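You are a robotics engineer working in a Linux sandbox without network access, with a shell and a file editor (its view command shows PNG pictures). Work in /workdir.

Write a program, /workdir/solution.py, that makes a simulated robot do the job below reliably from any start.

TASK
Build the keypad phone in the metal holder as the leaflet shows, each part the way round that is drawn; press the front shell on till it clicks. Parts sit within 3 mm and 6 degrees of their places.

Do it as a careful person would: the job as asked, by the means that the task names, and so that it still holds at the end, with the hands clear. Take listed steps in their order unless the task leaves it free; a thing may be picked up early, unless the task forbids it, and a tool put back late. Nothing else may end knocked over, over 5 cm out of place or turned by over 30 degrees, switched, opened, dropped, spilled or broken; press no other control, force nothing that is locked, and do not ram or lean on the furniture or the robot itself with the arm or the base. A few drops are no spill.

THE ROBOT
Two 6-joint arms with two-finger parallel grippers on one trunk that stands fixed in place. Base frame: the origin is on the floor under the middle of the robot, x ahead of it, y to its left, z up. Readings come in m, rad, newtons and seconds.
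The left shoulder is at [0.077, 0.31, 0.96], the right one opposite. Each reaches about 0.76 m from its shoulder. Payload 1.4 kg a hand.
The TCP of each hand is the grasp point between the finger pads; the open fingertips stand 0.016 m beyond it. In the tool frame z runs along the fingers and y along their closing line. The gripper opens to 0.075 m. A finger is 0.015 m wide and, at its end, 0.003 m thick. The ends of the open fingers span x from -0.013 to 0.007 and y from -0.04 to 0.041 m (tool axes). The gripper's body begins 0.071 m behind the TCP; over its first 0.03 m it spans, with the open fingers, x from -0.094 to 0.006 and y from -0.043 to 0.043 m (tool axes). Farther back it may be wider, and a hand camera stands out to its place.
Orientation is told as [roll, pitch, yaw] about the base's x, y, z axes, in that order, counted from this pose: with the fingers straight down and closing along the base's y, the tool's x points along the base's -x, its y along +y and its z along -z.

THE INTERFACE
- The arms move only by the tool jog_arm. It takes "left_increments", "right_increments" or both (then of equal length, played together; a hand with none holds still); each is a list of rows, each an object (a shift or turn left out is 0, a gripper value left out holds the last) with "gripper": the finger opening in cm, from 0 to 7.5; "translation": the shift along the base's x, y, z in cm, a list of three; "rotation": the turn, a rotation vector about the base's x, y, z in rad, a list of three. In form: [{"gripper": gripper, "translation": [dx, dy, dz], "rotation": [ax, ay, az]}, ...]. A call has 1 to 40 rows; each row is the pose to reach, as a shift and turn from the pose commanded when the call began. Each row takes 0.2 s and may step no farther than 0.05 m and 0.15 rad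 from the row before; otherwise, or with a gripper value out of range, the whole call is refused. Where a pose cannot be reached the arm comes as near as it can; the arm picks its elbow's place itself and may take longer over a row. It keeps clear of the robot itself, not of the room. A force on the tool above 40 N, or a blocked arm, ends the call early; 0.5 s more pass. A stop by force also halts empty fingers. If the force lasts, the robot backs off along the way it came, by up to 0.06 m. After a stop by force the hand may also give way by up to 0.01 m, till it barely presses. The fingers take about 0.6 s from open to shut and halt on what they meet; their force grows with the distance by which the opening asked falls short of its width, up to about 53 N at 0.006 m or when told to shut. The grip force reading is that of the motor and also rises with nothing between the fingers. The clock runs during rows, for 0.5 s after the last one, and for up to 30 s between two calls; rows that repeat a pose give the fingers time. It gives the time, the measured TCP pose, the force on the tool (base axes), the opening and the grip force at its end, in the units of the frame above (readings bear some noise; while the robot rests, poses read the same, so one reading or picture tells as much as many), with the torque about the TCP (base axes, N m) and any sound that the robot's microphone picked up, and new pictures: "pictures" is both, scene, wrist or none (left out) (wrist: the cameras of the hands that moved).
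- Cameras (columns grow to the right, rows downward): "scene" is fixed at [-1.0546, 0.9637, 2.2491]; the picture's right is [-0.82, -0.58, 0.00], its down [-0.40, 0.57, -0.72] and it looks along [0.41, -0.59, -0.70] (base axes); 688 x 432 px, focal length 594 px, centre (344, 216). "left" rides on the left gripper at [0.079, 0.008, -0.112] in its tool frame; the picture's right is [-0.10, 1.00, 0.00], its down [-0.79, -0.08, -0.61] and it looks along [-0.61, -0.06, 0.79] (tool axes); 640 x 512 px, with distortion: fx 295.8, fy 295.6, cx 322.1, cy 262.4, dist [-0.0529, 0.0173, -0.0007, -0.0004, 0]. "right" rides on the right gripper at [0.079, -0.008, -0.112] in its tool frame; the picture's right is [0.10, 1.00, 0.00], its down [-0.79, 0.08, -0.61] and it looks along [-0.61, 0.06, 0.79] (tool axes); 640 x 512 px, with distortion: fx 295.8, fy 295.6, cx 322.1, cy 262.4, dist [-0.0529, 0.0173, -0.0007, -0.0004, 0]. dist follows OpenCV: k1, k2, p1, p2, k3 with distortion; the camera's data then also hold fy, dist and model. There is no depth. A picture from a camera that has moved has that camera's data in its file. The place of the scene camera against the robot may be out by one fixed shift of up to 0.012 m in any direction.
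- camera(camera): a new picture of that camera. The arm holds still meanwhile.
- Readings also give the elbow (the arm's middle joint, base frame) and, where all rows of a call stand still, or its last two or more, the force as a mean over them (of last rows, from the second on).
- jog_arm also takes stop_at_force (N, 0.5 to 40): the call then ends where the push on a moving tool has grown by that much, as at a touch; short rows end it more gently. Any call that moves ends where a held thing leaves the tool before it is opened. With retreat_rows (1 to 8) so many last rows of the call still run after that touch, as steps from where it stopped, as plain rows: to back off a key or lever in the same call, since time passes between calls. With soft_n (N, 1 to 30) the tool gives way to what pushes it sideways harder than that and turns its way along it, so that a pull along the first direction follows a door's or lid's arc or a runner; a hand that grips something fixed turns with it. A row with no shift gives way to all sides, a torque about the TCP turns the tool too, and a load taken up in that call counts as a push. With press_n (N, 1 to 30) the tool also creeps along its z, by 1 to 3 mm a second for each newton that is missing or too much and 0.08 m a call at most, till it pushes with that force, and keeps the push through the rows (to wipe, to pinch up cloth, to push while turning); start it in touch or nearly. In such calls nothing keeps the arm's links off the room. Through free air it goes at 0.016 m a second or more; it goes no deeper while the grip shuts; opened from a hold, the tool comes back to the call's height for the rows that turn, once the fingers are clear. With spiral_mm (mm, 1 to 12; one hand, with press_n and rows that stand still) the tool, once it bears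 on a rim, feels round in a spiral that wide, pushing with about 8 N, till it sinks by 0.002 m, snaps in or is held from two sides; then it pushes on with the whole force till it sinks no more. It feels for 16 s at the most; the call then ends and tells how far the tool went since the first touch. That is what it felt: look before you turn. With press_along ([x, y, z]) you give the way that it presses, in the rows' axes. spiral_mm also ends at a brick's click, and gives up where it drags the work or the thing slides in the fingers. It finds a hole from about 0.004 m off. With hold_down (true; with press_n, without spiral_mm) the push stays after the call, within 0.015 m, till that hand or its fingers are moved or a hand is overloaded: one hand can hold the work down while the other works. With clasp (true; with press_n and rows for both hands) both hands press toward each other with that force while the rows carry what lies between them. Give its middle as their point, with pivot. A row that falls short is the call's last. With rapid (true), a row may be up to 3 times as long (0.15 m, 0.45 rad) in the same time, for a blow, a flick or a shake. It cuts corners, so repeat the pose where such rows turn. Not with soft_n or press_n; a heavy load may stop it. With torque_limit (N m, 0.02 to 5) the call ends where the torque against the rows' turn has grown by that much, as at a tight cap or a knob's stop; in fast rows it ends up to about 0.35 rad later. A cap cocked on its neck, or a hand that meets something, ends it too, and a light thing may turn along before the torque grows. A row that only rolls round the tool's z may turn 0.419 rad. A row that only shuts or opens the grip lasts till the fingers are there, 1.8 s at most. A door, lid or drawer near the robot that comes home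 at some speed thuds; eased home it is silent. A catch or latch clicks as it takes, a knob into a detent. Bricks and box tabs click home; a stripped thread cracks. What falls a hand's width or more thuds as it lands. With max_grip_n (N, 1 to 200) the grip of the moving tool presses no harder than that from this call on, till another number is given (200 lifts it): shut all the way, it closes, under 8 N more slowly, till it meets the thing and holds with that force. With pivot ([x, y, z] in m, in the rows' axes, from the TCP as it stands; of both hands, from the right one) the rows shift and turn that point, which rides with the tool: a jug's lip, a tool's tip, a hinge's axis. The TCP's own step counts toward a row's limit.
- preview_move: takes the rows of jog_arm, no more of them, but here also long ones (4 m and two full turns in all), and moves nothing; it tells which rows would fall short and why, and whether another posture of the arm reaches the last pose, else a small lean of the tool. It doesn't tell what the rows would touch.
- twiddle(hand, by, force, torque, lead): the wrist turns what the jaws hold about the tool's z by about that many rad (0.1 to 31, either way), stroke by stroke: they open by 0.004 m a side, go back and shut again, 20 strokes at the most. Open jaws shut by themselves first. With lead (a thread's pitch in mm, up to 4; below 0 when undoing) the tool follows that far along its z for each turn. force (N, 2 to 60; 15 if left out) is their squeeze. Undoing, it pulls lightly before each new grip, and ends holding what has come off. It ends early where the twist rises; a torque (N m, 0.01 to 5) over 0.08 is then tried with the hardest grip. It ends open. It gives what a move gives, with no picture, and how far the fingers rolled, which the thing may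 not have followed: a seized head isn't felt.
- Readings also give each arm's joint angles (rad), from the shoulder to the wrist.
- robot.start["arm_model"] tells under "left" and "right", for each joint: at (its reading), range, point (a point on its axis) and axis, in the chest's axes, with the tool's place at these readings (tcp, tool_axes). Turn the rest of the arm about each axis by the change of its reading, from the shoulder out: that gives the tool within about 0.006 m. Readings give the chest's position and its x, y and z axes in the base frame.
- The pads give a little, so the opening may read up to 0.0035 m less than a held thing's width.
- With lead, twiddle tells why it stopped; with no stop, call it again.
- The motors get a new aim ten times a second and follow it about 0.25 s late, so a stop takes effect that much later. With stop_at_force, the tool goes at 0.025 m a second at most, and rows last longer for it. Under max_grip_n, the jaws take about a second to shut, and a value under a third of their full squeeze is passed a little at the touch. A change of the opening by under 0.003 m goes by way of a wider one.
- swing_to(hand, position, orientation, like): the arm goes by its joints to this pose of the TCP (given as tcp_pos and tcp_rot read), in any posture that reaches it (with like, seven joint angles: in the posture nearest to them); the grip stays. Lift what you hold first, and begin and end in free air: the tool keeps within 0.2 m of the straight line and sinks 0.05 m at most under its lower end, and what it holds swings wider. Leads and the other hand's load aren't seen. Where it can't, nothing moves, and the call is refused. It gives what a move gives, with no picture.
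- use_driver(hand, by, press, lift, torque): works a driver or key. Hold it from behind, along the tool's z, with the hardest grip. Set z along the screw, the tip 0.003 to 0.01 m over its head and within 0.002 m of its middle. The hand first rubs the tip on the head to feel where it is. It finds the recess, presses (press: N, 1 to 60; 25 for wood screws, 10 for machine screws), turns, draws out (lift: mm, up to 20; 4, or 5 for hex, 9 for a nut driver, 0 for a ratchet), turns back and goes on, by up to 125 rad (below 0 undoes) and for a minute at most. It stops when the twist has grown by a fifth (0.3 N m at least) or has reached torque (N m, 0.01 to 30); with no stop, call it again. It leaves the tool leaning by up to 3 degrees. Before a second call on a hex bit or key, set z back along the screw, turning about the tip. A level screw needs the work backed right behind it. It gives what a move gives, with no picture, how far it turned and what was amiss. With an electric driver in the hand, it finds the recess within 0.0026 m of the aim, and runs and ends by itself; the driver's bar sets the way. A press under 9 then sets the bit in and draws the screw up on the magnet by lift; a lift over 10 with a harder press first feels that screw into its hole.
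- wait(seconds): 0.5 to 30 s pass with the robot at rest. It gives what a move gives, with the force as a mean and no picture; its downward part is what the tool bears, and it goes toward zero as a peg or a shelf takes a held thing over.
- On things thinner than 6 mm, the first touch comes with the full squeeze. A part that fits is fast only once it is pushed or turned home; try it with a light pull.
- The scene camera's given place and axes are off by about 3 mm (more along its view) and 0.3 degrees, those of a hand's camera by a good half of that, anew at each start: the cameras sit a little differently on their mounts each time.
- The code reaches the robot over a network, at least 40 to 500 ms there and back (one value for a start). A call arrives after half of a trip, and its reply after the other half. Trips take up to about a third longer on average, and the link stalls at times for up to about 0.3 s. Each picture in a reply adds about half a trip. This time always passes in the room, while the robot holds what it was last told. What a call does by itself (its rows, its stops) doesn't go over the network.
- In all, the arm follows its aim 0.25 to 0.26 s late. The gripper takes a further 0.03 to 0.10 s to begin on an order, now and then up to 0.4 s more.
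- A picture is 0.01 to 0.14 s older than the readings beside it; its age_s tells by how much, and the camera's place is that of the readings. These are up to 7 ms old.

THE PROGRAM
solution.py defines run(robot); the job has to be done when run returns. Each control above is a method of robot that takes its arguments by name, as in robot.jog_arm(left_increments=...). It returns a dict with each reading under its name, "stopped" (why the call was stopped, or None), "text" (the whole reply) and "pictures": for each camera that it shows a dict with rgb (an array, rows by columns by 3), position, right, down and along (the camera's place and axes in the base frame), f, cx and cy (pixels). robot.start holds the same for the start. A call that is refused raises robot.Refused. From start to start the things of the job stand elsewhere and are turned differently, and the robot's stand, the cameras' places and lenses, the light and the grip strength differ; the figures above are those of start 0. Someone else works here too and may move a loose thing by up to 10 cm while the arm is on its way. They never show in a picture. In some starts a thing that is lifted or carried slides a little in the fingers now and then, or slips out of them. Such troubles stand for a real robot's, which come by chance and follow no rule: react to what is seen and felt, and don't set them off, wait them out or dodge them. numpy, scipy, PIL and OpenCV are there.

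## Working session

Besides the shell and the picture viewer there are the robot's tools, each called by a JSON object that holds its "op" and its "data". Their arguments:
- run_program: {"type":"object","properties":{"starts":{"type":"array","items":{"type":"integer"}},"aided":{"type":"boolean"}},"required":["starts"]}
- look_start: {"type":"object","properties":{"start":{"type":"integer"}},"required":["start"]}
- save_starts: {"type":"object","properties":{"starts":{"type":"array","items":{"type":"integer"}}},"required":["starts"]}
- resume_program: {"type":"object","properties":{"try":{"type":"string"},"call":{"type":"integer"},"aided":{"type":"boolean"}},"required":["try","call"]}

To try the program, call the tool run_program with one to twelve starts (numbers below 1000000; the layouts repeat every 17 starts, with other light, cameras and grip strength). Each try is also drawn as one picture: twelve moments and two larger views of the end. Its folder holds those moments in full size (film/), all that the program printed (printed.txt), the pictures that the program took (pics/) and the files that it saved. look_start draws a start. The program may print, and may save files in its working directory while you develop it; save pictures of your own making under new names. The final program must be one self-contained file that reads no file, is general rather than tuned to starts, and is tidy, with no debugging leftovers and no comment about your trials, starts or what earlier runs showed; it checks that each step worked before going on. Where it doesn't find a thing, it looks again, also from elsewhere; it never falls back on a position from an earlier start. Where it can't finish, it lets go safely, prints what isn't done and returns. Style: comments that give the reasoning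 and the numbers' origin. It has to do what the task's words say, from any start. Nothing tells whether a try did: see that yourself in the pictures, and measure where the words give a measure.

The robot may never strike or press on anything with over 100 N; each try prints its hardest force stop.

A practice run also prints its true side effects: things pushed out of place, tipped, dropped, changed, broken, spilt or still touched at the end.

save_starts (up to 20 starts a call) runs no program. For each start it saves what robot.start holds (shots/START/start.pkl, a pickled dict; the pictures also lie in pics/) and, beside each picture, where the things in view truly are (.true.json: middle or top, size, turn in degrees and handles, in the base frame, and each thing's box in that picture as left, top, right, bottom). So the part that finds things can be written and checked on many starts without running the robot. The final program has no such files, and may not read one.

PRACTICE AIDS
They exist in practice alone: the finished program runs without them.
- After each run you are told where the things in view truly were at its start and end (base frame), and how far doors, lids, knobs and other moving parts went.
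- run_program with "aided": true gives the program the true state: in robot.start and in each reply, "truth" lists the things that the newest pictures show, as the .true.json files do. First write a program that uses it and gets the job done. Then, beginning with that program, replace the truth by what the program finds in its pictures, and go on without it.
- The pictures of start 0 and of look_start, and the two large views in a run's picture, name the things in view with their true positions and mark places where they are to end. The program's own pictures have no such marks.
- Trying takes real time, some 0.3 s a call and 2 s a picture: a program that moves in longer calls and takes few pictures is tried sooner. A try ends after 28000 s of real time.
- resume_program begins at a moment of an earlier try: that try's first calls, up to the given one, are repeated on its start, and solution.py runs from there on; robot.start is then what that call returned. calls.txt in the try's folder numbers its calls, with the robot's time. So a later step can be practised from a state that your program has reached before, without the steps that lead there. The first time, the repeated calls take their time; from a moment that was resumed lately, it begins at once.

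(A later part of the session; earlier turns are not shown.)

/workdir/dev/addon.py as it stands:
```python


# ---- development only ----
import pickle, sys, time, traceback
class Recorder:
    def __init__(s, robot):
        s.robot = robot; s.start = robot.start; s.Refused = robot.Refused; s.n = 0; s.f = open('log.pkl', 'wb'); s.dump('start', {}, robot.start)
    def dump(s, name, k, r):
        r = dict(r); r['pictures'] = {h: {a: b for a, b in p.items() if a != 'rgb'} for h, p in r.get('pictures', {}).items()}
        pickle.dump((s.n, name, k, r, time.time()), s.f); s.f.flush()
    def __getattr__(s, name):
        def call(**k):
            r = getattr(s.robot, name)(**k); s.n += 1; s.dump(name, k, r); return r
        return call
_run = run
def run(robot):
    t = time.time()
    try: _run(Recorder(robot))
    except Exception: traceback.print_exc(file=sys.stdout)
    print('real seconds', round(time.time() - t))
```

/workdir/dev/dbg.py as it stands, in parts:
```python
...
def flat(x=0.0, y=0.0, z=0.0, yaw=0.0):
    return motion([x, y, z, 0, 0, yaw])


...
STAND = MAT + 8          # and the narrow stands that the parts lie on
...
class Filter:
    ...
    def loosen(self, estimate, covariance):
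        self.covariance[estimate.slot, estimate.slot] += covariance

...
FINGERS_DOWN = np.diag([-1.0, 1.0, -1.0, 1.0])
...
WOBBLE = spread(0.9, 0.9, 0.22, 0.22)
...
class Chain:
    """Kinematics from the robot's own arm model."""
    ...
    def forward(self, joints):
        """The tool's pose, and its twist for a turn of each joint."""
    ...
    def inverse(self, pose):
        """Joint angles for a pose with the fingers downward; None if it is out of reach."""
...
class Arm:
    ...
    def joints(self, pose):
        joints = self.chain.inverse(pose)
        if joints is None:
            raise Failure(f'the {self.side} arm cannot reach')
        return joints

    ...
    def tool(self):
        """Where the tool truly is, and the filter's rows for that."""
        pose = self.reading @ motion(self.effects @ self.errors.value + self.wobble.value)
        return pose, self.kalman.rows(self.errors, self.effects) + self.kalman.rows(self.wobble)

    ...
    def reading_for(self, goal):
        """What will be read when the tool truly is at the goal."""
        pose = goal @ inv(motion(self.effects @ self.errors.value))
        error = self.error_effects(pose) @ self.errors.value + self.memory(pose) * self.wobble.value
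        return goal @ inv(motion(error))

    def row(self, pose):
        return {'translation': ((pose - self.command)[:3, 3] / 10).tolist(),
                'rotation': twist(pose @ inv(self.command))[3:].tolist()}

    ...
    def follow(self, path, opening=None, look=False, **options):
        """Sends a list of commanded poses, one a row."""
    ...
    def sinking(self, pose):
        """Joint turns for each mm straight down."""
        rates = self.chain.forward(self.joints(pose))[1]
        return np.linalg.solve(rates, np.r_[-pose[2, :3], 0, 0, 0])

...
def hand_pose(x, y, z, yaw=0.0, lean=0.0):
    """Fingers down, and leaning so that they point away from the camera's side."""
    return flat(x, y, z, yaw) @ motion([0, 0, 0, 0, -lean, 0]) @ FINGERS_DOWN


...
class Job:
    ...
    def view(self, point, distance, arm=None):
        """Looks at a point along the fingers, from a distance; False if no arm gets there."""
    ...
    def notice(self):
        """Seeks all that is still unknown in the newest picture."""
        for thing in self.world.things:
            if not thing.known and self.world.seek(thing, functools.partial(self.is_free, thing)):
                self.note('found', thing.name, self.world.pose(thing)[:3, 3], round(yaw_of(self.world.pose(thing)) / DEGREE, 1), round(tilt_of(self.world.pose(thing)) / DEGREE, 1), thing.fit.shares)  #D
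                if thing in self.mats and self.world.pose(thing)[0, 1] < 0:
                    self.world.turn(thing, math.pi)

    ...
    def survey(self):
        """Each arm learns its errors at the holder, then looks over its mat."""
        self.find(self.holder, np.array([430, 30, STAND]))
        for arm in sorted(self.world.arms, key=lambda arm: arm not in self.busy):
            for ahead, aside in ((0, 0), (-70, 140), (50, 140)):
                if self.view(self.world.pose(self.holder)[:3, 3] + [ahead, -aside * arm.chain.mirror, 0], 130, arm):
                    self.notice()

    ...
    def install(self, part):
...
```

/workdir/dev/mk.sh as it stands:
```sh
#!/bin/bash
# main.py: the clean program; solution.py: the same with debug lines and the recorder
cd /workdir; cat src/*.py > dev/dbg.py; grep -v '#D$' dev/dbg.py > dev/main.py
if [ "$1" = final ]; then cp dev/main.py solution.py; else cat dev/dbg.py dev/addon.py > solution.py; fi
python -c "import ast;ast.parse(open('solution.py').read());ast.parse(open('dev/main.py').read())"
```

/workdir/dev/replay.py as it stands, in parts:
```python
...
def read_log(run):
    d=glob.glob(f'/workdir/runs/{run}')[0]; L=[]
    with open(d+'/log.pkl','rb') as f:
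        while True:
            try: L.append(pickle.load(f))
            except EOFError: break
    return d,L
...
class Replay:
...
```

```bash
cd /workdir/dev; cat > t_servo.py <<'E'
from replay import *
import dbg
from dbg import *
import io,contextlib
R=Replay(sys.argv[1]); job=Job(R); out=[]
og=Arm.go
def go(self,goal,opening=None,look=True):
    want=self.joints(self.reading_for(goal)); before=self.joints(self.reading); sag=self.sag.copy(); wr=self.reading_for(goal)
    og(self,goal,opening,look)
    got=self.joints(self.reading); sk=self.sinking(wr)
    out.append([R.n,self.side[0],(want-before)*1e3,(got-want)*1e3,sag*1e3,sk*1e3,(self.reading-wr)[:3,3],self,None])
Arm.go=go
ol=Job.look
def look(self,arm):
    b=arm.tool()[0]; ol(self,arm)
    if out and out[-1][0]==R.n: out[-1][8]=(arm.tool()[0]-b)[:3,3]
Job.look=look
try:
    with contextlib.redirect_stdout(io.StringIO()):
        job.survey()
        for p in job.parts: job.install(p)
except (End,Failure) as e: print(e)
np.set_printoptions(precision=1,suppress=True,linewidth=220,formatter={'float':lambda v:'%5.1f'%v})
pickle.dump([o[:7]+o[8:] for o in out],open('/tmp/servo.pkl','wb'))
for n,s,step,err,sag,sk,de,_,dv in out:
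    if int(sys.argv[2])<=n<=int(sys.argv[3]): print(n,s,'step',np.clip(step,-99,99),'err',err,'sk',''.join('+' if v>.3 else '-' if v<-.3 else '0' for v in sk),'mm',de,'vis',dv)
E
python t_servo.py 010_start12 28 430
```

```text
no grip on the motor takes it to its seat
28 r step [ 99.0  99.0 -47.3 -99.0  30.9 -37.9] err [ -1.6  -4.4   9.4  -6.9   0.2   1.1] sk 0++-00 mm [  0.4  -0.8  -0.2] vis [ -0.5   0.2  -0.1]
29 r step [  1.3  47.1  63.2 -99.0   0.5  -0.2] err [  0.2  10.8 -12.0  12.6  -5.5  -0.8] sk 0++-00 mm [ -1.6  -0.3  -2.5] vis [ -0.2   0.4  -0.0]
30 r step [ -1.0  -0.6  16.4 -25.4   6.3   2.2] err [  1.5  -7.0   7.7  -8.8   3.8  -1.5] sk 0++-00 mm [  0.6   0.8   1.7] vis [  0.3  -0.6  -0.1]
35 r step [-21.3  63.7 -99.0  99.0  99.0  99.0] err [ -1.3  -0.2   9.3  -7.7  -2.0  -0.4] sk 0++-00 mm [ -0.3  -0.8  -2.3] vis [  1.2   0.7   0.3]
36 r step [  2.9  -5.0  52.7 -59.5   2.3   0.6] err [  0.4   4.9 -17.6  16.1   4.9   5.7] sk 0++-00 mm [  0.8   0.2   1.9] vis [  0.8  -0.4  -0.7]
37 r step [  1.1  -1.7  26.0 -29.2  -4.3  -4.7] err [  0.7   3.7  -2.6  -1.1  -0.4  -2.2] sk 0++-00 mm [ -0.0   0.5  -1.1] vis [  0.0   0.2   0.4]
38 r step [ -0.6  -4.4   6.1  -2.5   2.1   3.6] err [ -1.3  -2.4   7.4  -3.8  -3.0   2.4] sk 0++-00 mm [ -0.5  -0.7  -0.7] vis [  0.5   0.1   0.3]
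39 r step [  1.6   1.2  -3.6   0.7   2.2  -3.5] err [  0.3  -1.1   5.1  -3.7   2.2  -6.4] sk 0++-00 mm [ -0.2  -0.8  -0.7] vis [ -0.1   0.1  -0.3]
40 r step [ -0.8   0.8  -5.4   3.9  -2.3   6.7] err [ -0.5  -2.7  -4.8   3.7  -2.3   4.5] sk 0++-00 mm [  0.6   1.1   2.5] vis [  0.2  -0.1   0.0]
41 r step [  1.2   3.5   3.8  -3.5   3.5  -4.0] err [  1.2   2.5   0.5  -1.9   4.0   0.6] sk 0++-00 mm [ -0.1  -0.1  -1.3] vis [ -0.2   0.4   0.1]
44 r step [ -2.3  -9.7   1.5   5.7  -4.2  -2.0] err [  2.4   0.1  -1.4   2.7   0.4  -2.9] sk 0++-00 mm [ -1.0   0.4   0.3] vis [  0.0  -0.1  -0.2]
45 r step [ -2.1   0.6  -0.8  -1.3   0.0   3.0] err [ -2.2   1.3  -0.5   3.1  -0.4   3.0] sk 0++-00 mm [  0.2  -1.2  -0.6] vis [  0.2   0.0  -0.0]
46 r step [  2.3  -2.5   2.9  -4.7  -0.1  -2.5] err [ -1.9  -4.6   5.1  -4.6  -2.5  -1.8] sk 0++-00 mm [  0.7  -0.1   1.0] vis [ -0.0   0.2  -0.3]
49 r step [ -0.3  -5.4  -6.0  16.3   1.3  -0.1] err [  1.4   7.4 -15.8  11.2  -2.2   0.8] sk 0++-00 mm [ -0.3   1.3   0.3] vis [  0.1  -0.3  -0.6]
57 r step [  0.9 -19.9 -37.7  66.1  -5.6   0.6] err [  0.1  -6.9   8.3  -6.5   6.1  -0.8] sk 0++-00 mm [  0.9  -0.5   1.3] vis [  0.4  -0.2   1.0]
58 r step [  0.8  50.1  65.5 -99.0  -7.5   0.9] err [ -0.0  -2.2  11.8  -9.7  -5.1   1.0] sk 0++-00 mm [ -1.2   0.0  -1.8] vis [  0.5   0.1   0.2]
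59 r step [  0.3   9.8   0.2  -9.9   5.1   0.2] err [  0.5  -0.3  -7.2   5.4   2.7  -3.7] sk 0++-00 mm [  0.8   0.4   2.0] vis [  0.2  -0.0  -0.4]
63 r step [ -0.3  -9.3  18.4 -15.3  -2.0  -0.2] err [ -0.1   3.4   7.3  -3.6  -5.4   1.9] sk 0++-00 mm [ -1.9  -0.8  -3.6] vis [  1.6  -1.1   0.1]
64 r step [  3.3  11.4  13.3 -32.2   3.4  -1.9] err [ -1.4   2.8  -3.8   0.5   1.6   0.2] sk 0++-00 mm [  1.1  -0.3  -0.4] vis [  0.4  -0.2   0.0]
65 r step [  1.9   2.0  10.9 -12.5  -2.2   0.4] err [ -2.5  -0.6  -4.7   4.5  -2.4   4.8] sk 0++-00 mm [  0.9  -0.0   1.4] vis [ -0.9   1.0  -0.1]
66 r step [ -0.2   0.2   5.2  -4.5   2.0  -4.7] err [  2.4  -7.1  14.4  -6.0   0.2  -1.4] sk 0++-00 mm [ -2.0  -0.5  -0.1] vis [  0.9  -0.4   0.2]
67 r step [ -0.6   5.3  -9.8   2.6  -0.5   0.9] err [  0.1   2.6  -5.8  -2.2   1.7  -6.7] sk 0++-00 mm [  1.4   0.9   0.3] vis [  0.1  -0.2   0.3]
68 r step [  0.4  -0.0   1.9   4.4  -1.5   5.5] err [  1.0   3.6  -4.8   2.2   2.8   5.9] sk 0++-00 mm [  0.1   0.5  -0.5] vis [ -0.1  -0.1  -0.2]
69 r step [ -0.7  -4.4   5.6  -3.2  -1.7  -6.0] err [ -0.7   1.0  -2.0   1.2  -2.9   0.4] sk 0++-00 mm [  0.0   0.2   0.0] vis [  0.1  -0.1  -0.1]
75 r step [ -6.3  36.6 -59.9  30.7 -99.0 -99.0] err [ -0.7  -3.8   1.9   3.2  -4.8  -1.6] sk 0++-00 mm [ -0.8  -0.3   1.4] vis [ -0.0   0.2   0.4]
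368 r step [-99.0 -99.0  99.0  62.9 -53.5 -99.0] err [ -0.1   3.5  -5.5   3.1   5.8  -0.3] sk 0++-00 mm [  0.3  -1.2   0.6] vis None
369 l step [ 99.0  -9.6  99.0 -99.0  99.0  99.0] err [  0.9   2.2  -4.9   4.2   5.6   0.7] sk 0++-00 mm [  0.6   0.7   0.4] vis [ -4.1  -2.2  -1.3]
370 l step [-24.4  99.0  52.3 -99.0 -22.0 -23.8] err [  0.2  -2.3  -1.3   0.9   2.4  -5.1] sk 0++-00 mm [  0.5   0.3   0.7] vis [  0.2  -0.1  -0.8]
371 l step [ -4.5  21.8   8.0 -27.7  -7.0  -0.4] err [  0.1   2.9   2.4  -3.4  -0.1   2.9] sk 0++-00 mm [ -0.6  -0.1  -1.0] vis [  0.4  -0.3  -0.2]
376 l step [ 76.6  45.0  -9.7 -99.0 -99.0 -99.0] err [ -1.4  -0.8  -0.3   0.8  -4.9  -0.3] sk 0++-00 mm [  0.0  -0.5   0.2] vis [  1.1  -1.4  -0.5]
377 l step [ -1.8  33.4  23.2 -59.8   6.8  -4.7] err [  1.6  -3.8   6.4  -6.4   3.0   1.9] sk 0++-00 mm [ -0.6   0.1  -0.2] vis [  0.2  -0.0  -0.2]
378 l step [ -1.0  16.3  -0.1 -13.5  -2.4  -1.5] err [ -3.5   5.0  -3.0   2.9  -1.8  -5.3] sk 0++-00 mm [ -0.2   0.8  -0.7] vis [  0.4   0.2  -0.1]
385 l step [-66.5 -83.1 -16.6  99.0  99.0  99.0] err [  1.6  -4.8  -6.7   6.3   2.3  -1.6] sk 0++-00 mm [  1.7   0.0   2.4] vis [  0.2   0.6   0.4]
386 l step [ -2.4  99.0  66.3 -99.0  -3.4  -3.5] err [ -2.6   0.7   6.8  -7.0  -5.8  -0.1] sk 0++-00 mm [ -1.3  -0.4  -1.2] vis [  0.5   0.1  -0.7]
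387 l step [  2.3  17.7   0.7 -18.8   5.1  -0.6] err [  0.6   5.5  -5.4   6.7   0.7   6.1] sk 0++-00 mm [ -0.0  -0.1  -0.4] vis [  0.5  -0.8   0.3]
392 l step [ 99.0  99.0 -99.0  99.0 -77.0 -99.0] err [  2.3  -9.5   8.8  -9.3   2.6  -5.1] sk 0++-00 mm [  0.1  -0.4   1.6] vis [  0.9   0.9   0.5]
393 l step [  0.7  33.3   8.8 -33.7  -2.6   7.0] err [  0.3   0.0   1.7   1.1  -2.1   1.3] sk 0++-00 mm [ -1.0   0.1  -0.3] vis [  0.0   0.3  -0.3]
394 l step [  0.8   6.5   5.4 -17.6   3.9  -0.8] err [ -0.7   8.5  -6.6   3.4   0.2  -0.3] sk 0++-00 mm [  0.4   0.1  -1.8] vis [  0.2  -0.1  -0.1]
395 l step [  0.7  -9.4   8.0  -4.3  -0.5  -1.1] err [  0.9  -9.0   7.1  -4.6   5.9  -1.8] sk 0++-00 mm [  0.3   0.6   1.8] vis [  0.4  -0.2   0.1]
396 l step [ -0.8   8.3  -5.2   3.9  -5.4   0.4] err [ -1.7   4.3  -3.4   0.5  -5.1   0.3] sk 0++-00 mm [  0.3  -0.4  -0.8] vis [ -0.3   0.0   0.0]
397 l step [  1.7  -3.6   2.5  -0.6   6.1  -1.2] err [  0.5   0.8   1.2  -0.3   0.2   0.2] sk 0++-00 mm [ -0.5   0.2  -0.5] vis [  0.1  -0.1   0.1]
403 l step [ -5.7  99.0 -99.0  99.0 -97.4 -99.0] err [  2.7  -3.8  -1.2   2.7   4.3   3.0] sk 0++-00 mm [  0.1  -0.6   1.7] vis [  1.4   0.7   0.2]
406 l step [-99.0 -99.0  57.4 -99.0  36.2  -7.4] err [ -0.5   5.6  -0.4  -4.9  -6.7   0.9] sk 0++-00 mm [  0.3  -1.1  -2.0] vis [ -0.8   0.4   0.4]
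407 l step [  1.1  61.6  52.8 -99.0   8.5  -1.0] err [  0.7  -2.2   0.4   0.9   0.2   0.5] sk 0++-00 mm [ -0.0  -0.3   0.8] vis [  0.7   0.3   0.2]
408 l step [  0.2  14.0   7.2 -18.9  -0.5  -2.2] err [ -3.0  -2.8   0.5   1.3   4.0  -3.5] sk 0++-00 mm [  0.4   2.0   0.9] vis [  0.0  -0.2   0.1]
409 l step [  2.1   2.0   1.2  -3.3  -4.3   3.9] err [  0.6   3.0  -8.8   8.4  -0.1   3.8] sk 0++-00 mm [  0.7  -0.6   0.7] vis [  0.2   0.3  -0.1]
411 l step [ -1.3  -3.1   1.6  -3.8  -1.4  -6.3] err [ -2.0  -1.6   2.1  -1.2  -2.5  -6.1] sk 0++-00 mm [ -0.1   0.7   0.2] vis [ -0.1   0.1  -0.0]
414 l step [ 99.0  99.0 -99.0  99.0 -34.5 -99.0] err [  2.6   1.1   4.8   0.4   1.5   3.9] sk 0++-00 mm [ -2.2   0.3  -1.5] vis [  0.4  -0.4   0.2]
415 l step [ -2.8  18.0  10.8 -35.7  -2.9   2.5] err [ -0.9  -2.0   9.6  -9.3   2.3   2.0] sk 0++-00 mm [ -0.2   1.0  -1.3] vis [ -0.1   0.2  -0.2]
416 l step [-26.0 -48.1  90.8 -95.3 -74.6 -27.3] err [  0.9   3.5 -11.8   5.9  -1.6  -3.2] sk 0++-00 mm [  1.5  -1.7   1.1] vis [  0.0   0.4   0.3]
417 l step [ 22.1  37.0 -52.7  52.5  59.1  27.0] err [ -1.1  -3.6   3.2  -1.0  -0.4   2.5] sk 0++-00 mm [ -0.0   0.4   0.8] vis [ -0.1  -0.1  -0.2]
420 l step [  1.9   1.9  -8.6   6.8   6.4  12.7] err [ -0.4  -0.4  -7.0   2.9   4.4  -4.3] sk 0++-00 mm [  2.2  -0.2   1.9] vis [ -0.3  -0.5  -0.3]
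421 l step [ -1.4  -3.4  12.8  -8.8  -7.5   2.9] err [ -1.6  -5.7   4.7  -2.9   3.8  -0.7] sk 0++-00 mm [  0.9   1.1   1.5] vis [  0.3   0.6  -0.0]
422 l step [  3.7   7.0  -7.0   5.0  -3.2  -1.6] err [ -2.1  -2.8   3.8   1.8  -6.2   1.1] sk 0++-00 mm [ -1.2   0.6   0.2] vis [  0.2  -0.2   0.2]
423 l step [  2.8   3.0  -3.6  -1.1   9.0   1.1] err [ -0.6   1.7  -8.3   3.6   6.9  -2.2] sk 0++-00 mm [  2.3   0.2   1.3] vis [  0.2   0.5   0.0]
424 l step [  1.7  -2.6  10.8  -7.0  -7.0   5.2] err [  0.4  -6.8   8.0  -8.5  14.2   3.8] sk 0++-00 mm [  1.5   1.5   1.5] vis [  0.6   0.4  -0.0]
425 l step [  0.9   6.9  -8.3  10.1 -13.4  -2.4] err [ -0.7   4.5  -8.5  12.3  -5.5  -2.4] sk 0++-00 mm [ -1.0   0.0  -0.1] vis [  0.1   0.3   0.5]
426 l step [  1.0  -3.4   8.2 -13.7   6.1   5.7] err [ -1.5  -0.3   3.7  -3.5  -0.9  -4.1] sk 0++-00 mm [  0.1   0.7  -0.7] vis [ -0.5  -0.0   0.0]
```

```bash
cd /workdir; cat dev/an7.py; cat runs/007_start15/solution.py | head -70; cut -c1-160 runs/007_start15/printed.txt | head -20
```

```text
from ba import *
views,objs,dims=pickle.load(open('dev/ba2.pkl','rb'))
V=[mkview(load('007',i)) for i in range(24)]
for v in V: coarse(v,objs,dims)
fo={k:[.01,.01,.01,1e-4,1e-4,1e-4] for k in objs}
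for reach in (5,3,2): ba(V,objs,dims,[],fo,2,reach,False)
p0=None
for v in V:
    Tt=v['T']@inv(v['Ttc']); Tr=toolT(v['d'])
    if p0 is None: p0=Tt[:3,3].copy(); r0=Tr[:3,3].copy(); c0=v['T0'][:3,3].copy(); q0=np.array(v['d']['right_joint angles'])
    print(v['n'],'vis',Tt[:3,3]-p0,'read',Tr[:3,3]-r0,'diff',Tt[:3,3]-p0-(Tr[:3,3]-r0),'Ttc',v['Ttc'][:3,3],(np.array(v['d']['right_joint angles'])-q0)*1000)
log=pickle.load(open('runs/007_start15/log.pkl','rb'))
for mode in ('up','one','ramp3','ramp10','ease','hold','tiny'):
    P=np.array([l[2]['right_tcp_pos'] for l in log if l[0]==mode])*1000
    print(mode,P.mean(0),P.std(0), np.mean([l[3] for l in log if l[0]==mode]))
    if mode in('hold','tiny','one','ease'): print(P.T)
import numpy as np, math, time, pickle
from scipy.spatial.transform import Rotation as Rot
R0=np.diag([-1.,1,-1])
def rpy2R(r): return Rot.from_euler('xyz',r).as_matrix()@R0
def R2rpy(R): return Rot.from_matrix(R@R0).as_euler('xyz')
class Arm:
    def __init__(s,robot,side):
        s.r=robot; s.side=side; s.last=robot.start
    @property
    def p(s): return np.array(s.last[s.side+'_tcp_pos'])
    @property
    def R(s): return rpy2R(s.last[s.side+'_tcp_rot'])
    def jog(s,rows,**k):
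        s.last=s.r.jog_arm(**{s.side+'_increments':rows},**k); return s.last
    def goto(s,p,rpy,grip=None,step=0.04,hold=0,**k):
        d=np.array(p)-s.p; w=Rot.from_matrix(rpy2R(rpy)@s.R.T).as_rotvec()
        n=int(max(1,math.ceil(np.linalg.norm(d)/step),math.ceil(np.linalg.norm(w)/0.13)))
        rows=[]
        for i in list(range(1,n+1))+[n]*hold:
            r={'translation':list(d*100*i/n),'rotation':list(w*i/n)}
            if grip is not None: r['gripper']=grip*100
            rows.append(r)
        return s.jog(rows,**k)
class Chain:
    def __init__(s,start,side):
        m=start['arm_model'][side]; k=[0,1,3,4,5,6]
        s.at=np.array(m['at'])[k]; s.rng=np.array(m['range'])[k]
        s.pt=np.array(m['point'])[k]+start['chest position']; s.ax=np.array(m['axis'])[k]
        s.ax/=np.linalg.norm(s.ax,axis=1)[:,None]
        s.p0=np.array(m['tcp'])+start['chest position']
        s.R0=Rot.from_matrix(np.array(m['tool_axes']).T).as_matrix()
    def fk(s,q,jac=False):
        R=np.eye(3); t=np.zeros(3); P=[];A=[]
        for i in range(6):
            P.append(R@s.pt[i]+t); A.append(R@s.ax[i])
            Ri=Rot.from_rotvec(s.ax[i]*(q[i]-s.at[i])).as_matrix()
            t=t+R@(s.pt[i]-Ri@s.pt[i]); R=R@Ri
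        p=R@s.p0+t; Rt=R@s.R0
        if not jac: return p,Rt
        A=np.array(A); J=np.vstack([np.cross(A,p-np.array(P)).T,A.T])
        return p,Rt,J
    def ik(s,p,R,q):
        q=np.array(q,float)
        for it in range(60):
            pp,RR,J=s.fk(q,True)
            e=np.r_[p-pp,Rot.from_matrix(R@RR.T).as_rotvec()]
            if np.abs(e).max()<1e-6: break
            dq=np.linalg.solve(J.T@J+1e-5*np.eye(6),J.T@e)
            q+=dq*min(1,0.4/np.abs(dq).max())
        return q,np.abs(e).max()
import cv2
class Rig:
    def __init__(s,robot):
        s.r=robot; s.arm={h:Arm(robot,h) for h in('left','right')}; s.ch={h:Chain(robot.start,h) for h in s.arm}; s.n=0
        s.cam={}
        for h,a in s.arm.items():
            p=robot.start['pictures'][h]; R=a.R
            s.cam[h]=(R.T@(p['position']-a.p), R.T@np.array([p['right'],p['down'],p['along']]).T)
    def q(s,h): return np.array(s.arm[h].last[h+'_joint angles'])[[0,1,3,4,5,6]]
    def ok(s,h,p,R):
        q0=np.array([0,0.5,1.3,1.0,1.57,0.]); sg=1 if h=='right' else -1
        az=math.atan2(p[1]+0.3*sg,p[0]-0.06); q0[0]=sg*az
        yaw=R2rpy(R)[2]; q0[5]=sg*(az-yaw)
        q,e=s.ch[h].ik(p,R,q0); r=s.ch[h].rng
        return e<1e-4 and (q>r[:,0]+0.04).all() and (q<r[:,1]-0.04).all() and q[2]>0.35
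    def snap(s,h,tag):
        r=s.r.camera(camera=h); s.save(r,h,tag); return r
    def save(s,r,h,tag):
        d={k:v for k,v in r.items() if k!='pictures'}; d.update(s.arm[h].last if h+'_tcp_pos' not in d else {}); d.pop('pictures',None)
        p=dict(r['pictures'][h]); name=f'v{s.n:03d}_{h}_{tag}'; s.n+=1
```

```bash
cd /workdir/dev; cat > t_cmd.py <<'E'
from replay import *
from dbg import *
d,L=read_log(sys.argv[1]); start=L[0][3]
np.set_printoptions(precision=1,suppress=True,linewidth=220,formatter={'float':lambda v:'%5.1f'%v})
C={s:Chain(start,s) for s in('left','right')}
def read(r,s):
    p=flat(*1000*np.array(r[s+'_tcp_pos'])); p[:3,:3]=Rotation.from_euler('xyz',r[s+'_tcp_rot']).as_matrix(); return p@FINGERS_DOWN
cmd={s:read(start,s) for s in C}
for n,name,k,r,t in L[1:]:
    if name!='jog_arm': continue
    s='left' if 'left_increments' in k else 'right'; row=k[s+'_increments'][-1]
    c=cmd[s].copy(); c[:3,:3]=Rotation.from_rotvec(row.get('rotation',[0,0,0])).as_matrix()@c[:3,:3]; c[:3,3]+=10*np.array(row.get('translation',[0,0,0])); cmd[s]=c
    if int(sys.argv[2])<=n<=int(sys.argv[3]):
        q=C[s].inverse(read(r,s)); print(n,s[0],len(k[s+'_increments']),'cmd-read',(C[s].inverse(c)-q)*1e3,(c-read(r,s))[:3,3],'told-ik',(np.array(r[s+'_joint angles'])[[0,1,3,4,5,6]]-q)*1e3,r['time'])
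E
python t_cmd.py 010_start12 28 75; python t_cmd.py 010_start12 414 430
```

```text
28 r 16 cmd-read [  3.2  14.2 -11.4   9.0  -6.8   4.3] [ -2.9   1.2  -4.2] told-ik [  0.6   0.5  -3.4   4.4   1.1  -0.4] 66.4
29 r 10 cmd-read [  3.0   3.4   0.6  -3.7  -1.3   5.1] [ -1.4   1.4  -1.8] told-ik [ -0.9   0.5  -0.6   0.2  -0.9  -1.5] 69.3
30 r 9 cmd-read [  1.5  10.4  -7.1   5.1  -5.1   6.6] [ -2.0   0.6  -3.4] told-ik [ -0.4  -0.9   3.4  -0.7   1.0   0.9] 71.9
31 r 7 cmd-read [  1.2   8.0  -1.6   0.1  -4.9   6.2] [ -1.9   0.4  -3.6] told-ik [ -0.7  -0.3   2.0  -1.9  -0.8   0.5] 74.1
32 r 7 cmd-read [  1.0   9.0  -1.8  -0.8  -5.0   6.1] [ -1.8   0.4  -4.0] told-ik [ -0.9   0.0   1.4  -1.6  -0.8   0.3] 76.4
33 r 2 cmd-read [  1.8   4.8   0.5  -0.0   0.9   4.9] [ -1.4  -0.1  -2.5] told-ik [ -0.1  -0.2   1.7  -0.8   2.1   1.1] 78.2
34 r 5 cmd-read [ -1.1  -2.2 -14.9   5.5   3.5  -1.2] [  3.1   1.8   5.0] told-ik [  0.4  -0.5   0.9  -0.8   0.7   1.4] 79.7
35 r 22 cmd-read [  2.7  10.5 -16.4  12.9  -3.2   7.0] [ -1.6   1.5  -1.1] told-ik [ -0.1  -1.1   0.2   1.4   0.7  -0.2] 85.0
36 r 9 cmd-read [  2.4   5.6   1.2  -3.3  -8.1   1.3] [ -2.3   1.3  -3.1] told-ik [  0.6  -3.0   5.1  -4.2   0.4   0.4] 87.7
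37 r 9 cmd-read [  1.7   1.9   3.8  -2.2  -7.7   3.5] [ -2.3   0.8  -1.9] told-ik [ -0.2  -0.9   4.7  -1.9  -1.9  -1.6] 90.4
38 r 9 cmd-read [  3.0   4.3  -3.6   1.6  -4.7   1.1] [ -1.8   1.5  -1.2] told-ik [  0.7   0.8  -0.8   1.4   1.0   1.5] 93.1
39 r 9 cmd-read [  2.6   5.4  -8.7   5.3  -6.8   7.5] [ -1.7   2.3  -0.5] told-ik [ -0.2  -1.4   1.6  -0.6   1.6  -0.6] 95.7
40 r 9 cmd-read [  3.2   8.1  -3.9   1.6  -4.6   3.0] [ -2.3   1.2  -3.0] told-ik [  0.1  -1.4   2.9  -1.2  -0.8   0.2] 98.3
41 r 9 cmd-read [  1.9   5.5  -4.4   3.6  -8.6   2.4] [ -2.2   1.3  -1.7] told-ik [  0.7  -0.4   0.6   0.3   0.6  -0.4] 101.0
42 r 7 cmd-read [  1.5   8.3   1.2  -4.9  -8.6   2.1] [ -2.2   1.0  -4.4] told-ik [  0.3  -0.8   1.5  -0.5   0.6   1.2] 103.2
43 r 7 cmd-read [  1.7  11.3   4.2 -10.8  -8.6   2.2] [ -2.3   1.0  -6.5] told-ik [  0.5  -1.7   1.7   0.3   0.6   1.3] 105.5
44 r 10 cmd-read [ -0.4   5.5  -3.1   0.8  -9.0   5.4] [ -1.2   0.9  -2.0] told-ik [  0.4  -2.0   2.5  -1.2  -1.6   1.3] 108.3
45 r 9 cmd-read [  1.7   4.1  -2.6  -2.3  -8.6   2.4] [ -1.4   2.1  -1.4] told-ik [ -0.3  -1.0   0.8   1.0   0.7   0.3] 111.0
46 r 9 cmd-read [  3.6   8.8  -7.7   2.3  -6.2   4.1] [ -2.1   2.2  -2.4] told-ik [  1.3  -0.9  -0.2  -0.7   0.3  -0.5] 113.6
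47 r 7 cmd-read [  1.1  10.7   0.9  -5.9  -6.7   2.2] [ -1.9   0.5  -5.5] told-ik [ -0.2  -1.0   1.4  -0.8  -0.2  -0.4] 115.9
48 r 7 cmd-read [  1.6  15.9   1.6 -13.1  -8.0   2.4] [ -1.9   1.2  -8.1] told-ik [ -0.8   0.6  -1.8   1.5  -0.6  -0.2] 118.1
49 r 10 cmd-read [  2.2   1.4   8.1  -8.8  -3.9   3.3] [ -1.8   0.9  -2.7] told-ik [ -0.8  -1.4   1.9  -2.0   0.4  -0.9] 120.9
50 r 2 cmd-read [  3.2   3.9 -12.5  10.9  -2.3   4.6] [ -1.3   1.9   1.1] told-ik [  0.1  -0.9   2.3  -1.3   1.0   0.3] 122.2
51 r 5 cmd-read [ -2.8  -9.1  -6.2   9.7  -0.5  -3.6] [  1.5  -0.5   6.0] told-ik [  0.1   1.5  -1.9   2.4  -0.6   1.4] 123.7
57 r 14 cmd-read [  2.1   8.3  -0.2  -2.4 -10.1   4.2] [ -2.4   1.6  -4.1] told-ik [  0.1   0.3  -0.4   1.8  -1.1   1.6] 128.1
58 r 10 cmd-read [  2.1  10.5 -12.0   7.4  -5.0   3.2] [ -1.5   1.4  -2.2] told-ik [ -0.7  -0.6  -0.7   1.0  -0.5  -0.4] 130.9
59 r 9 cmd-read [  1.6  10.9  -4.8   1.9  -7.7   6.8] [ -2.3   0.9  -4.2] told-ik [  0.5  -1.0   1.4  -0.6   0.7   1.1] 133.6
60 r 7 cmd-read [  1.8   9.1  -2.1  -2.9  -7.3   4.3] [ -1.9   1.3  -3.9] told-ik [  0.7   0.1  -0.3   0.0  -1.0   0.6] 135.8
61 r 2 cmd-read [  2.1   9.3  -1.8  -3.4  -4.4   4.7] [ -1.7   1.1  -4.1] told-ik [  1.1   0.3  -2.0   0.5  -0.1   1.0] 137.9
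62 r 5 cmd-read [ -0.6 -13.3   0.2  -1.7   4.9  -0.8] [  2.5   1.1   6.6] told-ik [ -0.1  -1.2   4.2  -2.0   1.5   1.3] 139.4
63 r 9 cmd-read [  1.7   7.4 -12.1   5.6  -2.2   4.9] [ -0.3   1.8  -0.6] told-ik [  0.3  -0.3   2.5  -0.1  -0.0   0.6] 142.1
64 r 9 cmd-read [  3.1   4.6  -8.3   5.1  -3.8   4.7] [ -1.4   2.0  -0.2] told-ik [  0.5  -0.5   1.9  -0.4   0.0  -0.6] 144.8
65 r 9 cmd-read [  5.6   5.2  -3.7   0.6  -1.4  -0.1] [ -2.3   2.1  -1.7] told-ik [ -1.0   0.1   0.7  -0.4  -0.4  -2.8] 147.4
66 r 9 cmd-read [  3.2  12.4 -18.1   6.5  -1.6   1.3] [ -0.4   2.6  -1.5] told-ik [ -0.2   2.1  -3.0   3.0   0.4   0.3] 150.1
67 r 9 cmd-read [  3.1   9.8 -12.3   8.8  -3.3   8.0] [ -1.8   1.6  -1.8] told-ik [  0.3  -0.7   1.7  -1.4  -0.8   1.1] 152.7
68 r 9 cmd-read [  2.1   6.2  -7.5   6.6  -6.2   2.1] [ -1.9   1.1  -1.3] told-ik [ -1.1  -1.3   2.6  -1.0  -2.2  -0.4] 155.3
69 r 9 cmd-read [  2.8   5.3  -5.5   5.3  -3.3   1.7] [ -1.9   0.9  -1.3] told-ik [  0.3   1.2  -1.0   1.0  -0.6   0.2] 158.0
70 r 7 cmd-read [  3.1   7.2  -2.3  -2.5  -3.2   1.3] [ -1.6   1.4  -2.9] told-ik [ -0.4  -1.4   4.7  -2.9  -0.5  -0.1] 160.2
71 r 7 cmd-read [  2.4  10.9  -6.2   0.4  -3.4   1.2] [ -1.5   1.0  -3.8] told-ik [ -0.1  -0.4   0.8   1.7  -0.7  -0.2] 162.4
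72 r 2 cmd-read [  2.6   8.8  -2.5  -2.7  -1.9   1.1] [ -1.4   0.9  -3.7] told-ik [  0.1  -2.4   2.4  -1.3   0.8  -0.3] 163.7
73 r 5 cmd-read [ -2.7 -10.3  -2.4   0.9   0.9  -4.3] [  2.6   0.3   5.8] told-ik [  0.5  -3.1   4.5  -2.7  -0.1   1.8] 165.2
75 r 21 cmd-read [  3.5   9.0  -7.4   2.2   1.5   3.3] [ -1.2   1.2  -2.6] told-ik [  0.5  -0.9   1.5  -0.6   0.7   1.7] 170.4
414 l 34 cmd-read [  1.7   5.8  -2.0  -3.3  -6.3   5.4] [ -0.8  -1.8  -2.3] told-ik [ -0.2  -0.0  -0.6  -0.5  -0.6  -0.5] 325.5
415 l 9 cmd-read [  2.7   7.7 -11.6   6.0  -8.5   3.4] [ -0.6  -2.8  -1.0] told-ik [  0.5  -1.0  -0.0  -0.6   0.0   0.0] 328.1
416 l 9 cmd-read [  1.8   4.3   0.1   0.1  -6.9   6.6] [ -2.0  -1.2  -2.0] told-ik [  0.6  -1.4  -0.1  -0.1   0.2  -0.4] 330.8
417 l 10 cmd-read [  2.9   7.9  -3.0   1.1  -6.6   4.1] [ -2.0  -1.6  -2.9] told-ik [  0.5  -1.7   2.5  -0.7   0.4   1.1] 333.6
418 l 7 cmd-read [  2.2  14.9   1.0 -11.9  -7.5   3.6] [ -1.6  -1.7  -7.0] told-ik [ -0.1  -0.5   1.0  -2.4  -0.5   0.6] 335.8
419 l 7 cmd-read [  2.8  25.0   0.3 -18.6  -7.3   2.1] [ -1.8  -1.8 -11.2] told-ik [  0.5   0.8  -3.2   3.2  -0.3  -0.9] 338.1
420 l 10 cmd-read [  3.2   8.3   4.0  -1.8 -11.0   8.4] [ -4.2  -1.4  -4.8] told-ik [  1.0   0.3  -1.5   0.6  -1.1   1.7] 340.9
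421 l 9 cmd-read [  4.8  14.0  -0.7   1.2 -14.8   9.1] [ -5.1  -2.5  -6.2] told-ik [  0.0   1.4   0.1   0.3  -0.5   0.5] 343.5
422 l 9 cmd-read [  6.9  16.7  -4.4  -0.6  -8.6   8.0] [ -4.0  -3.0  -6.4] told-ik [  0.4  -1.9   1.3  -1.5  -0.1   2.9] 346.2
423 l 9 cmd-read [  7.5  15.0   3.9  -4.2 -15.4  10.2] [ -6.2  -3.3  -7.8] told-ik [  0.2   0.5  -0.8  -0.0   0.0   1.0] 348.8
424 l 9 cmd-read [  7.1  21.9  -4.1   4.3 -29.6   6.3] [ -7.8  -4.7  -9.3] told-ik [  0.1   1.9  -3.6   3.4  -0.2  -0.0] 351.4
425 l 9 cmd-read [  7.8  17.3   4.5  -8.0 -24.1   8.8] [ -6.9  -4.7  -9.1] told-ik [ -0.0  -1.5   1.3   0.1   0.7  -0.2] 354.1
426 l 9 cmd-read [  9.3  17.7   0.7  -4.5 -23.2  12.8] [ -7.0  -5.4  -8.4] told-ik [  1.5  -2.8   3.3  -1.8   1.6   2.1] 356.7
427 l 7 cmd-read [  9.2  26.6   3.4 -16.1 -23.4   9.7] [ -6.8  -5.4 -13.0] told-ik [  1.4  -1.2   2.4  -0.4   1.4  -0.0] 358.9
428 l 7 cmd-read [  9.1  36.2   5.7 -28.0 -23.4   9.6] [ -6.7  -5.4 -17.7] told-ik [  1.2  -1.2   1.6  -1.5   1.4  -0.1] 361.1
429 l 2 cmd-read [  8.2  34.8   4.3 -21.7 -22.5   8.5] [ -7.0  -4.5 -16.7] told-ik [  0.3  -0.6   0.1   1.7   0.3  -1.2] 362.3
430 l 5 cmd-read [  0.4  -8.1   1.2   0.8 -11.4   2.1] [ -0.6  -2.2   2.9] told-ik [ -0.6  -0.2  -0.9   0.4  -1.0  -1.9] 363.9
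```

```bash
cd /workdir; cat >> dev/addon.py <<'E'
E
python - <<'E'
s=open('/workdir/dev/addon.py').read()
s=s.replace('''    t = time.time()
    try: _run(Recorder(robot))
    except Exception: traceback.print_exc(file=sys.stdout)
    print('real seconds', round(time.time() - t))''','''    t = time.time(); out = sys.stdout
    class Tee:
        def __init__(s): s.f = open('notes.txt', 'w'); s.skip = False
        def write(s, text):
            s.f.write(text); s.f.flush()
            if text.startswith('[') and text.endswith(']'): s.skip = True
            if not s.skip: out.write(text)
            if text.endswith('\\n'): s.skip = False
        def flush(s): pass
    sys.stdout = Tee()
    try: _run(Recorder(robot))
    except Exception: print(traceback.format_exc()[-700:])
    finally: sys.stdout = out
    print('real seconds', round(time.time() - t))''')
open('/workdir/dev/addon.py','w').write(s)
E
cat > dev/x_hyst.py <<'E'

def run(robot):
    job = Job(robot); w = job.world; left, right = w.arms; arm = right
    job.view(np.array([430, -80, STAND]), 130, arm); job.notice()
    job.view(np.array([400, -130, STAND]), 100, arm); job.notice()
    job.go(arm, hand_pose(440, -100, 810, 0, 0.25)); job.notice()
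    q0 = arm.joints(arm.command); log = []
    def step(dq, look=False, rows=2):
        c = arm.chain.forward(q0 + dq)[0]
        arm.follow([c] * rows, look=look)
        r = arm.reply
        if look:
            w.kalman.loosen(arm.wobble, WOBBLE * 4); job.look(arm)
        log.append((look, dq, np.array(r['right_joint angles'])[[0, 1, 3, 4, 5, 6]] - q0, arm.reading, arm.tool()[0], r['time']))
    for j in range(6):
        for a in list(range(0, 24, 2)) + list(range(24, -24, -2)) + list(range(-24, 1, 2)):
            step(np.eye(6)[j] * a * 1e-3)
    for j in (0, 3, 4, 5):
        for a in (10, 20, 30, 20, 10, 0, -10, -20, -30, -20, -10, 0):
            step(np.eye(6)[j] * a * 1e-3 * (0.5 if j == 0 else 1), True)
    pickle.dump((q0, log), open('hyst.pkl', 'wb'))
E
bash dev/mk.sh; cat dev/dbg.py dev/x_hyst.py dev/addon.py > solution.py
```

```text
(no output)
```

{"op": "run_program", "data": {"starts": [12,9]}}

```text
start 12: the program ran to its end; ended at 363 s after 348 calls; force stops 0; side effects: none; picture: runs/011_start12/film.png
truly, at the start (base frame, m): rear shell middle [0.397, 0.088, 0.76], turned -51.0 degrees; small battery middle [0.315, 0.29, 0.755], turned 90.0 degrees; loudspeaker middle [0.395, 0.29, 0.755], turned 0.0 degrees; rear camera middle [0.45, 0.29, 0.755], turned -90.0 degrees; vibration motor middle [0.505, 0.29, 0.755], turned -90.0 degrees; torch module middle [0.465, 0.205, 0.755], turned 0.0 degrees; main board middle [0.33, -0.035, 0.754], turned -90.0 degrees; display module middle [0.31, -0.13, 0.754], turned 90.0 degrees; earpiece middle [0.385, -0.13, 0.754], turned -90.0 degrees; keypad middle [0.465, -0.13, 0.756], turned -90.0 degrees; front shell middle [0.544, 0.022, 0.749], turned 103.0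 degrees; parts rest middle [0.41, -0.085, 0.746], turned -90.0 degrees; parts rest middle [0.405, 0.245, 0.746], turned -90.0 degrees; mended phone middle [0.355, -0.26, 0.748], turned -86.0 degrees; boxed charger middle [0.495, -0.26, 0.749], turned -95.0 degrees; brown mailer left inner wall middle [0.355, -0.381, 0.741], turned to -0.0 degrees (shut 90.0, open 0.0)
truly, at the end (base frame, m): rear shell middle [0.397, 0.088, 0.76], turned -51.0 degrees; small battery middle [0.315, 0.29, 0.755], turned 90.0 degrees; loudspeaker middle [0.395, 0.29, 0.755], turned 0.0 degrees; rear camera middle [0.45, 0.29, 0.755], turned -90.0 degrees; vibration motor middle [0.505, 0.29, 0.755], turned -90.0 degrees; torch module middle [0.465, 0.205, 0.755], turned 0.0 degrees; main board middle [0.33, -0.035, 0.754], turned -90.0 degrees; display module middle [0.31, -0.13, 0.754], turned 90.0 degrees; earpiece middle [0.385, -0.13, 0.754], turned -90.0 degrees; keypad middle [0.465, -0.13, 0.756], turned -90.0 degrees; front shell middle [0.544, 0.022, 0.749], turned 103.0 degrees; parts rest middle [0.41, -0.085, 0.746], turned -90.0 degrees; boxed charger middle [0.495, -0.26, 0.749], turned -95.0 degrees; mended phone middle [0.355, -0.26, 0.748], turned -86.0 degrees; parts rest middle [0.405, 0.245, 0.746], turned -90.0 degrees; brown mailer left inner wall middle [0.355, -0.381, 0.741], turned to -0.0 degrees (shut 90.0, open 0.0)
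truly, parts that move: brown mailer left inner wall turns from 90 (shut) to 0 (open) degrees: -0 at the start, -0 to -0 on the way, -0 at the end
real seconds 327

start 9: the program ran to its end; ended at 363 s after 348 calls; force stops 0; side effects: none; picture: runs/011_start9/film.png
truly, at the start (base frame, m): rear shell middle [0.462, -0.035, 0.759], turned -91.0 degrees; small battery middle [0.436, 0.175, 0.755], turned 92.0 degrees; loudspeaker middle [0.516, 0.178, 0.755], turned 2.0 degrees; rear camera middle [0.571, 0.179, 0.755], turned -88.0 degrees; vibration motor middle [0.626, 0.181, 0.755], turned -88.0 degrees; torch module middle [0.589, 0.095, 0.755], turned 2.0 degrees; main board middle [0.406, -0.147, 0.754], turned -89.0 degrees; display module middle [0.387, -0.242, 0.754], turned 91.0 degrees; earpiece middle [0.462, -0.241, 0.754], turned -89.0 degrees; keypad middle [0.542, -0.239, 0.756], turned -89.0 degrees; front shell middle [0.561, -0.147, 0.75], turned -89.0 degrees; brown mailer left front ear middle [0.376, -0.555, 0.741], turned to -0.0 degrees (shut 90.0, open 0.0); brown mailer left inner wall middle [0.455, -0.481, 0.741], turned to -0.0 degrees (shut 90.0, open 0.0); brown mailer left wall top middle [0.455, -0.513, 0.741], turned to -0.0 degrees (shut 90.0, open 0.0); brown mailer left outer wall middle [0.455, -0.545, 0.741], turned to -0.0 degrees (shut 90.0, open 0.0); brown mailer front wall middle [0.375, -0.665, 0.741], turned to 0.0 degrees (shut 90.0, open 0.0)
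truly, at the end (base frame, m): rear shell middle [0.462, -0.035, 0.759], turned -91.0 degrees; small battery middle [0.436, 0.175, 0.755], turned 92.0 degrees; loudspeaker middle [0.516, 0.178, 0.755], turned 2.0 degrees; rear camera middle [0.571, 0.179, 0.755], turned -88.0 degrees; vibration motor middle [0.626, 0.181, 0.755], turned -88.0 degrees; torch module middle [0.589, 0.095, 0.755], turned 2.0 degrees; main board middle [0.406, -0.147, 0.754], turned -89.0 degrees; display module middle [0.387, -0.242, 0.754], turned 91.0 degrees; earpiece middle [0.462, -0.241, 0.754], turned -89.0 degrees; keypad middle [0.542, -0.239, 0.756], turned -89.0 degrees; front shell middle [0.561, -0.147, 0.75], turned -89.0 degrees; parts rest middle [0.487, -0.195, 0.746], turned -89.0 degrees; parts rest middle [0.528, 0.133, 0.746], turned -88.0 degrees; mended phone middle [0.455, -0.36, 0.748], turned -86.0 degrees; boxed charger middle [0.595, -0.36, 0.749], turned -95.0 degrees; leaflet middle [0.849, -0.03, 0.873], turned -95.0 degrees
truly, parts that move: brown mailer left front ear turns from 90 (shut) to 0 (open) degrees: -0 at the start, -0 to -0 on the way, -0 at the end; brown mailer left inner wall turns from 90 (shut) to 0 (open) degrees: -0 at the start, -0 to -0 on the way, -0 at the end; brown mailer left wall top turns from 90 (shut) to 0 (open) degrees: -0 at the start, -0 to -0 on the way, -0 at the end; brown mailer left outer wall turns from 90 (shut) to 0 (open) degrees: -0 at the start, -0 to -0 on the way, -0 at the end; brown mailer front wall turns from 90 (shut) to 0 (open) degrees: 0 at the start, 0 to 0 on the way, 0 at the end
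real seconds 339
```

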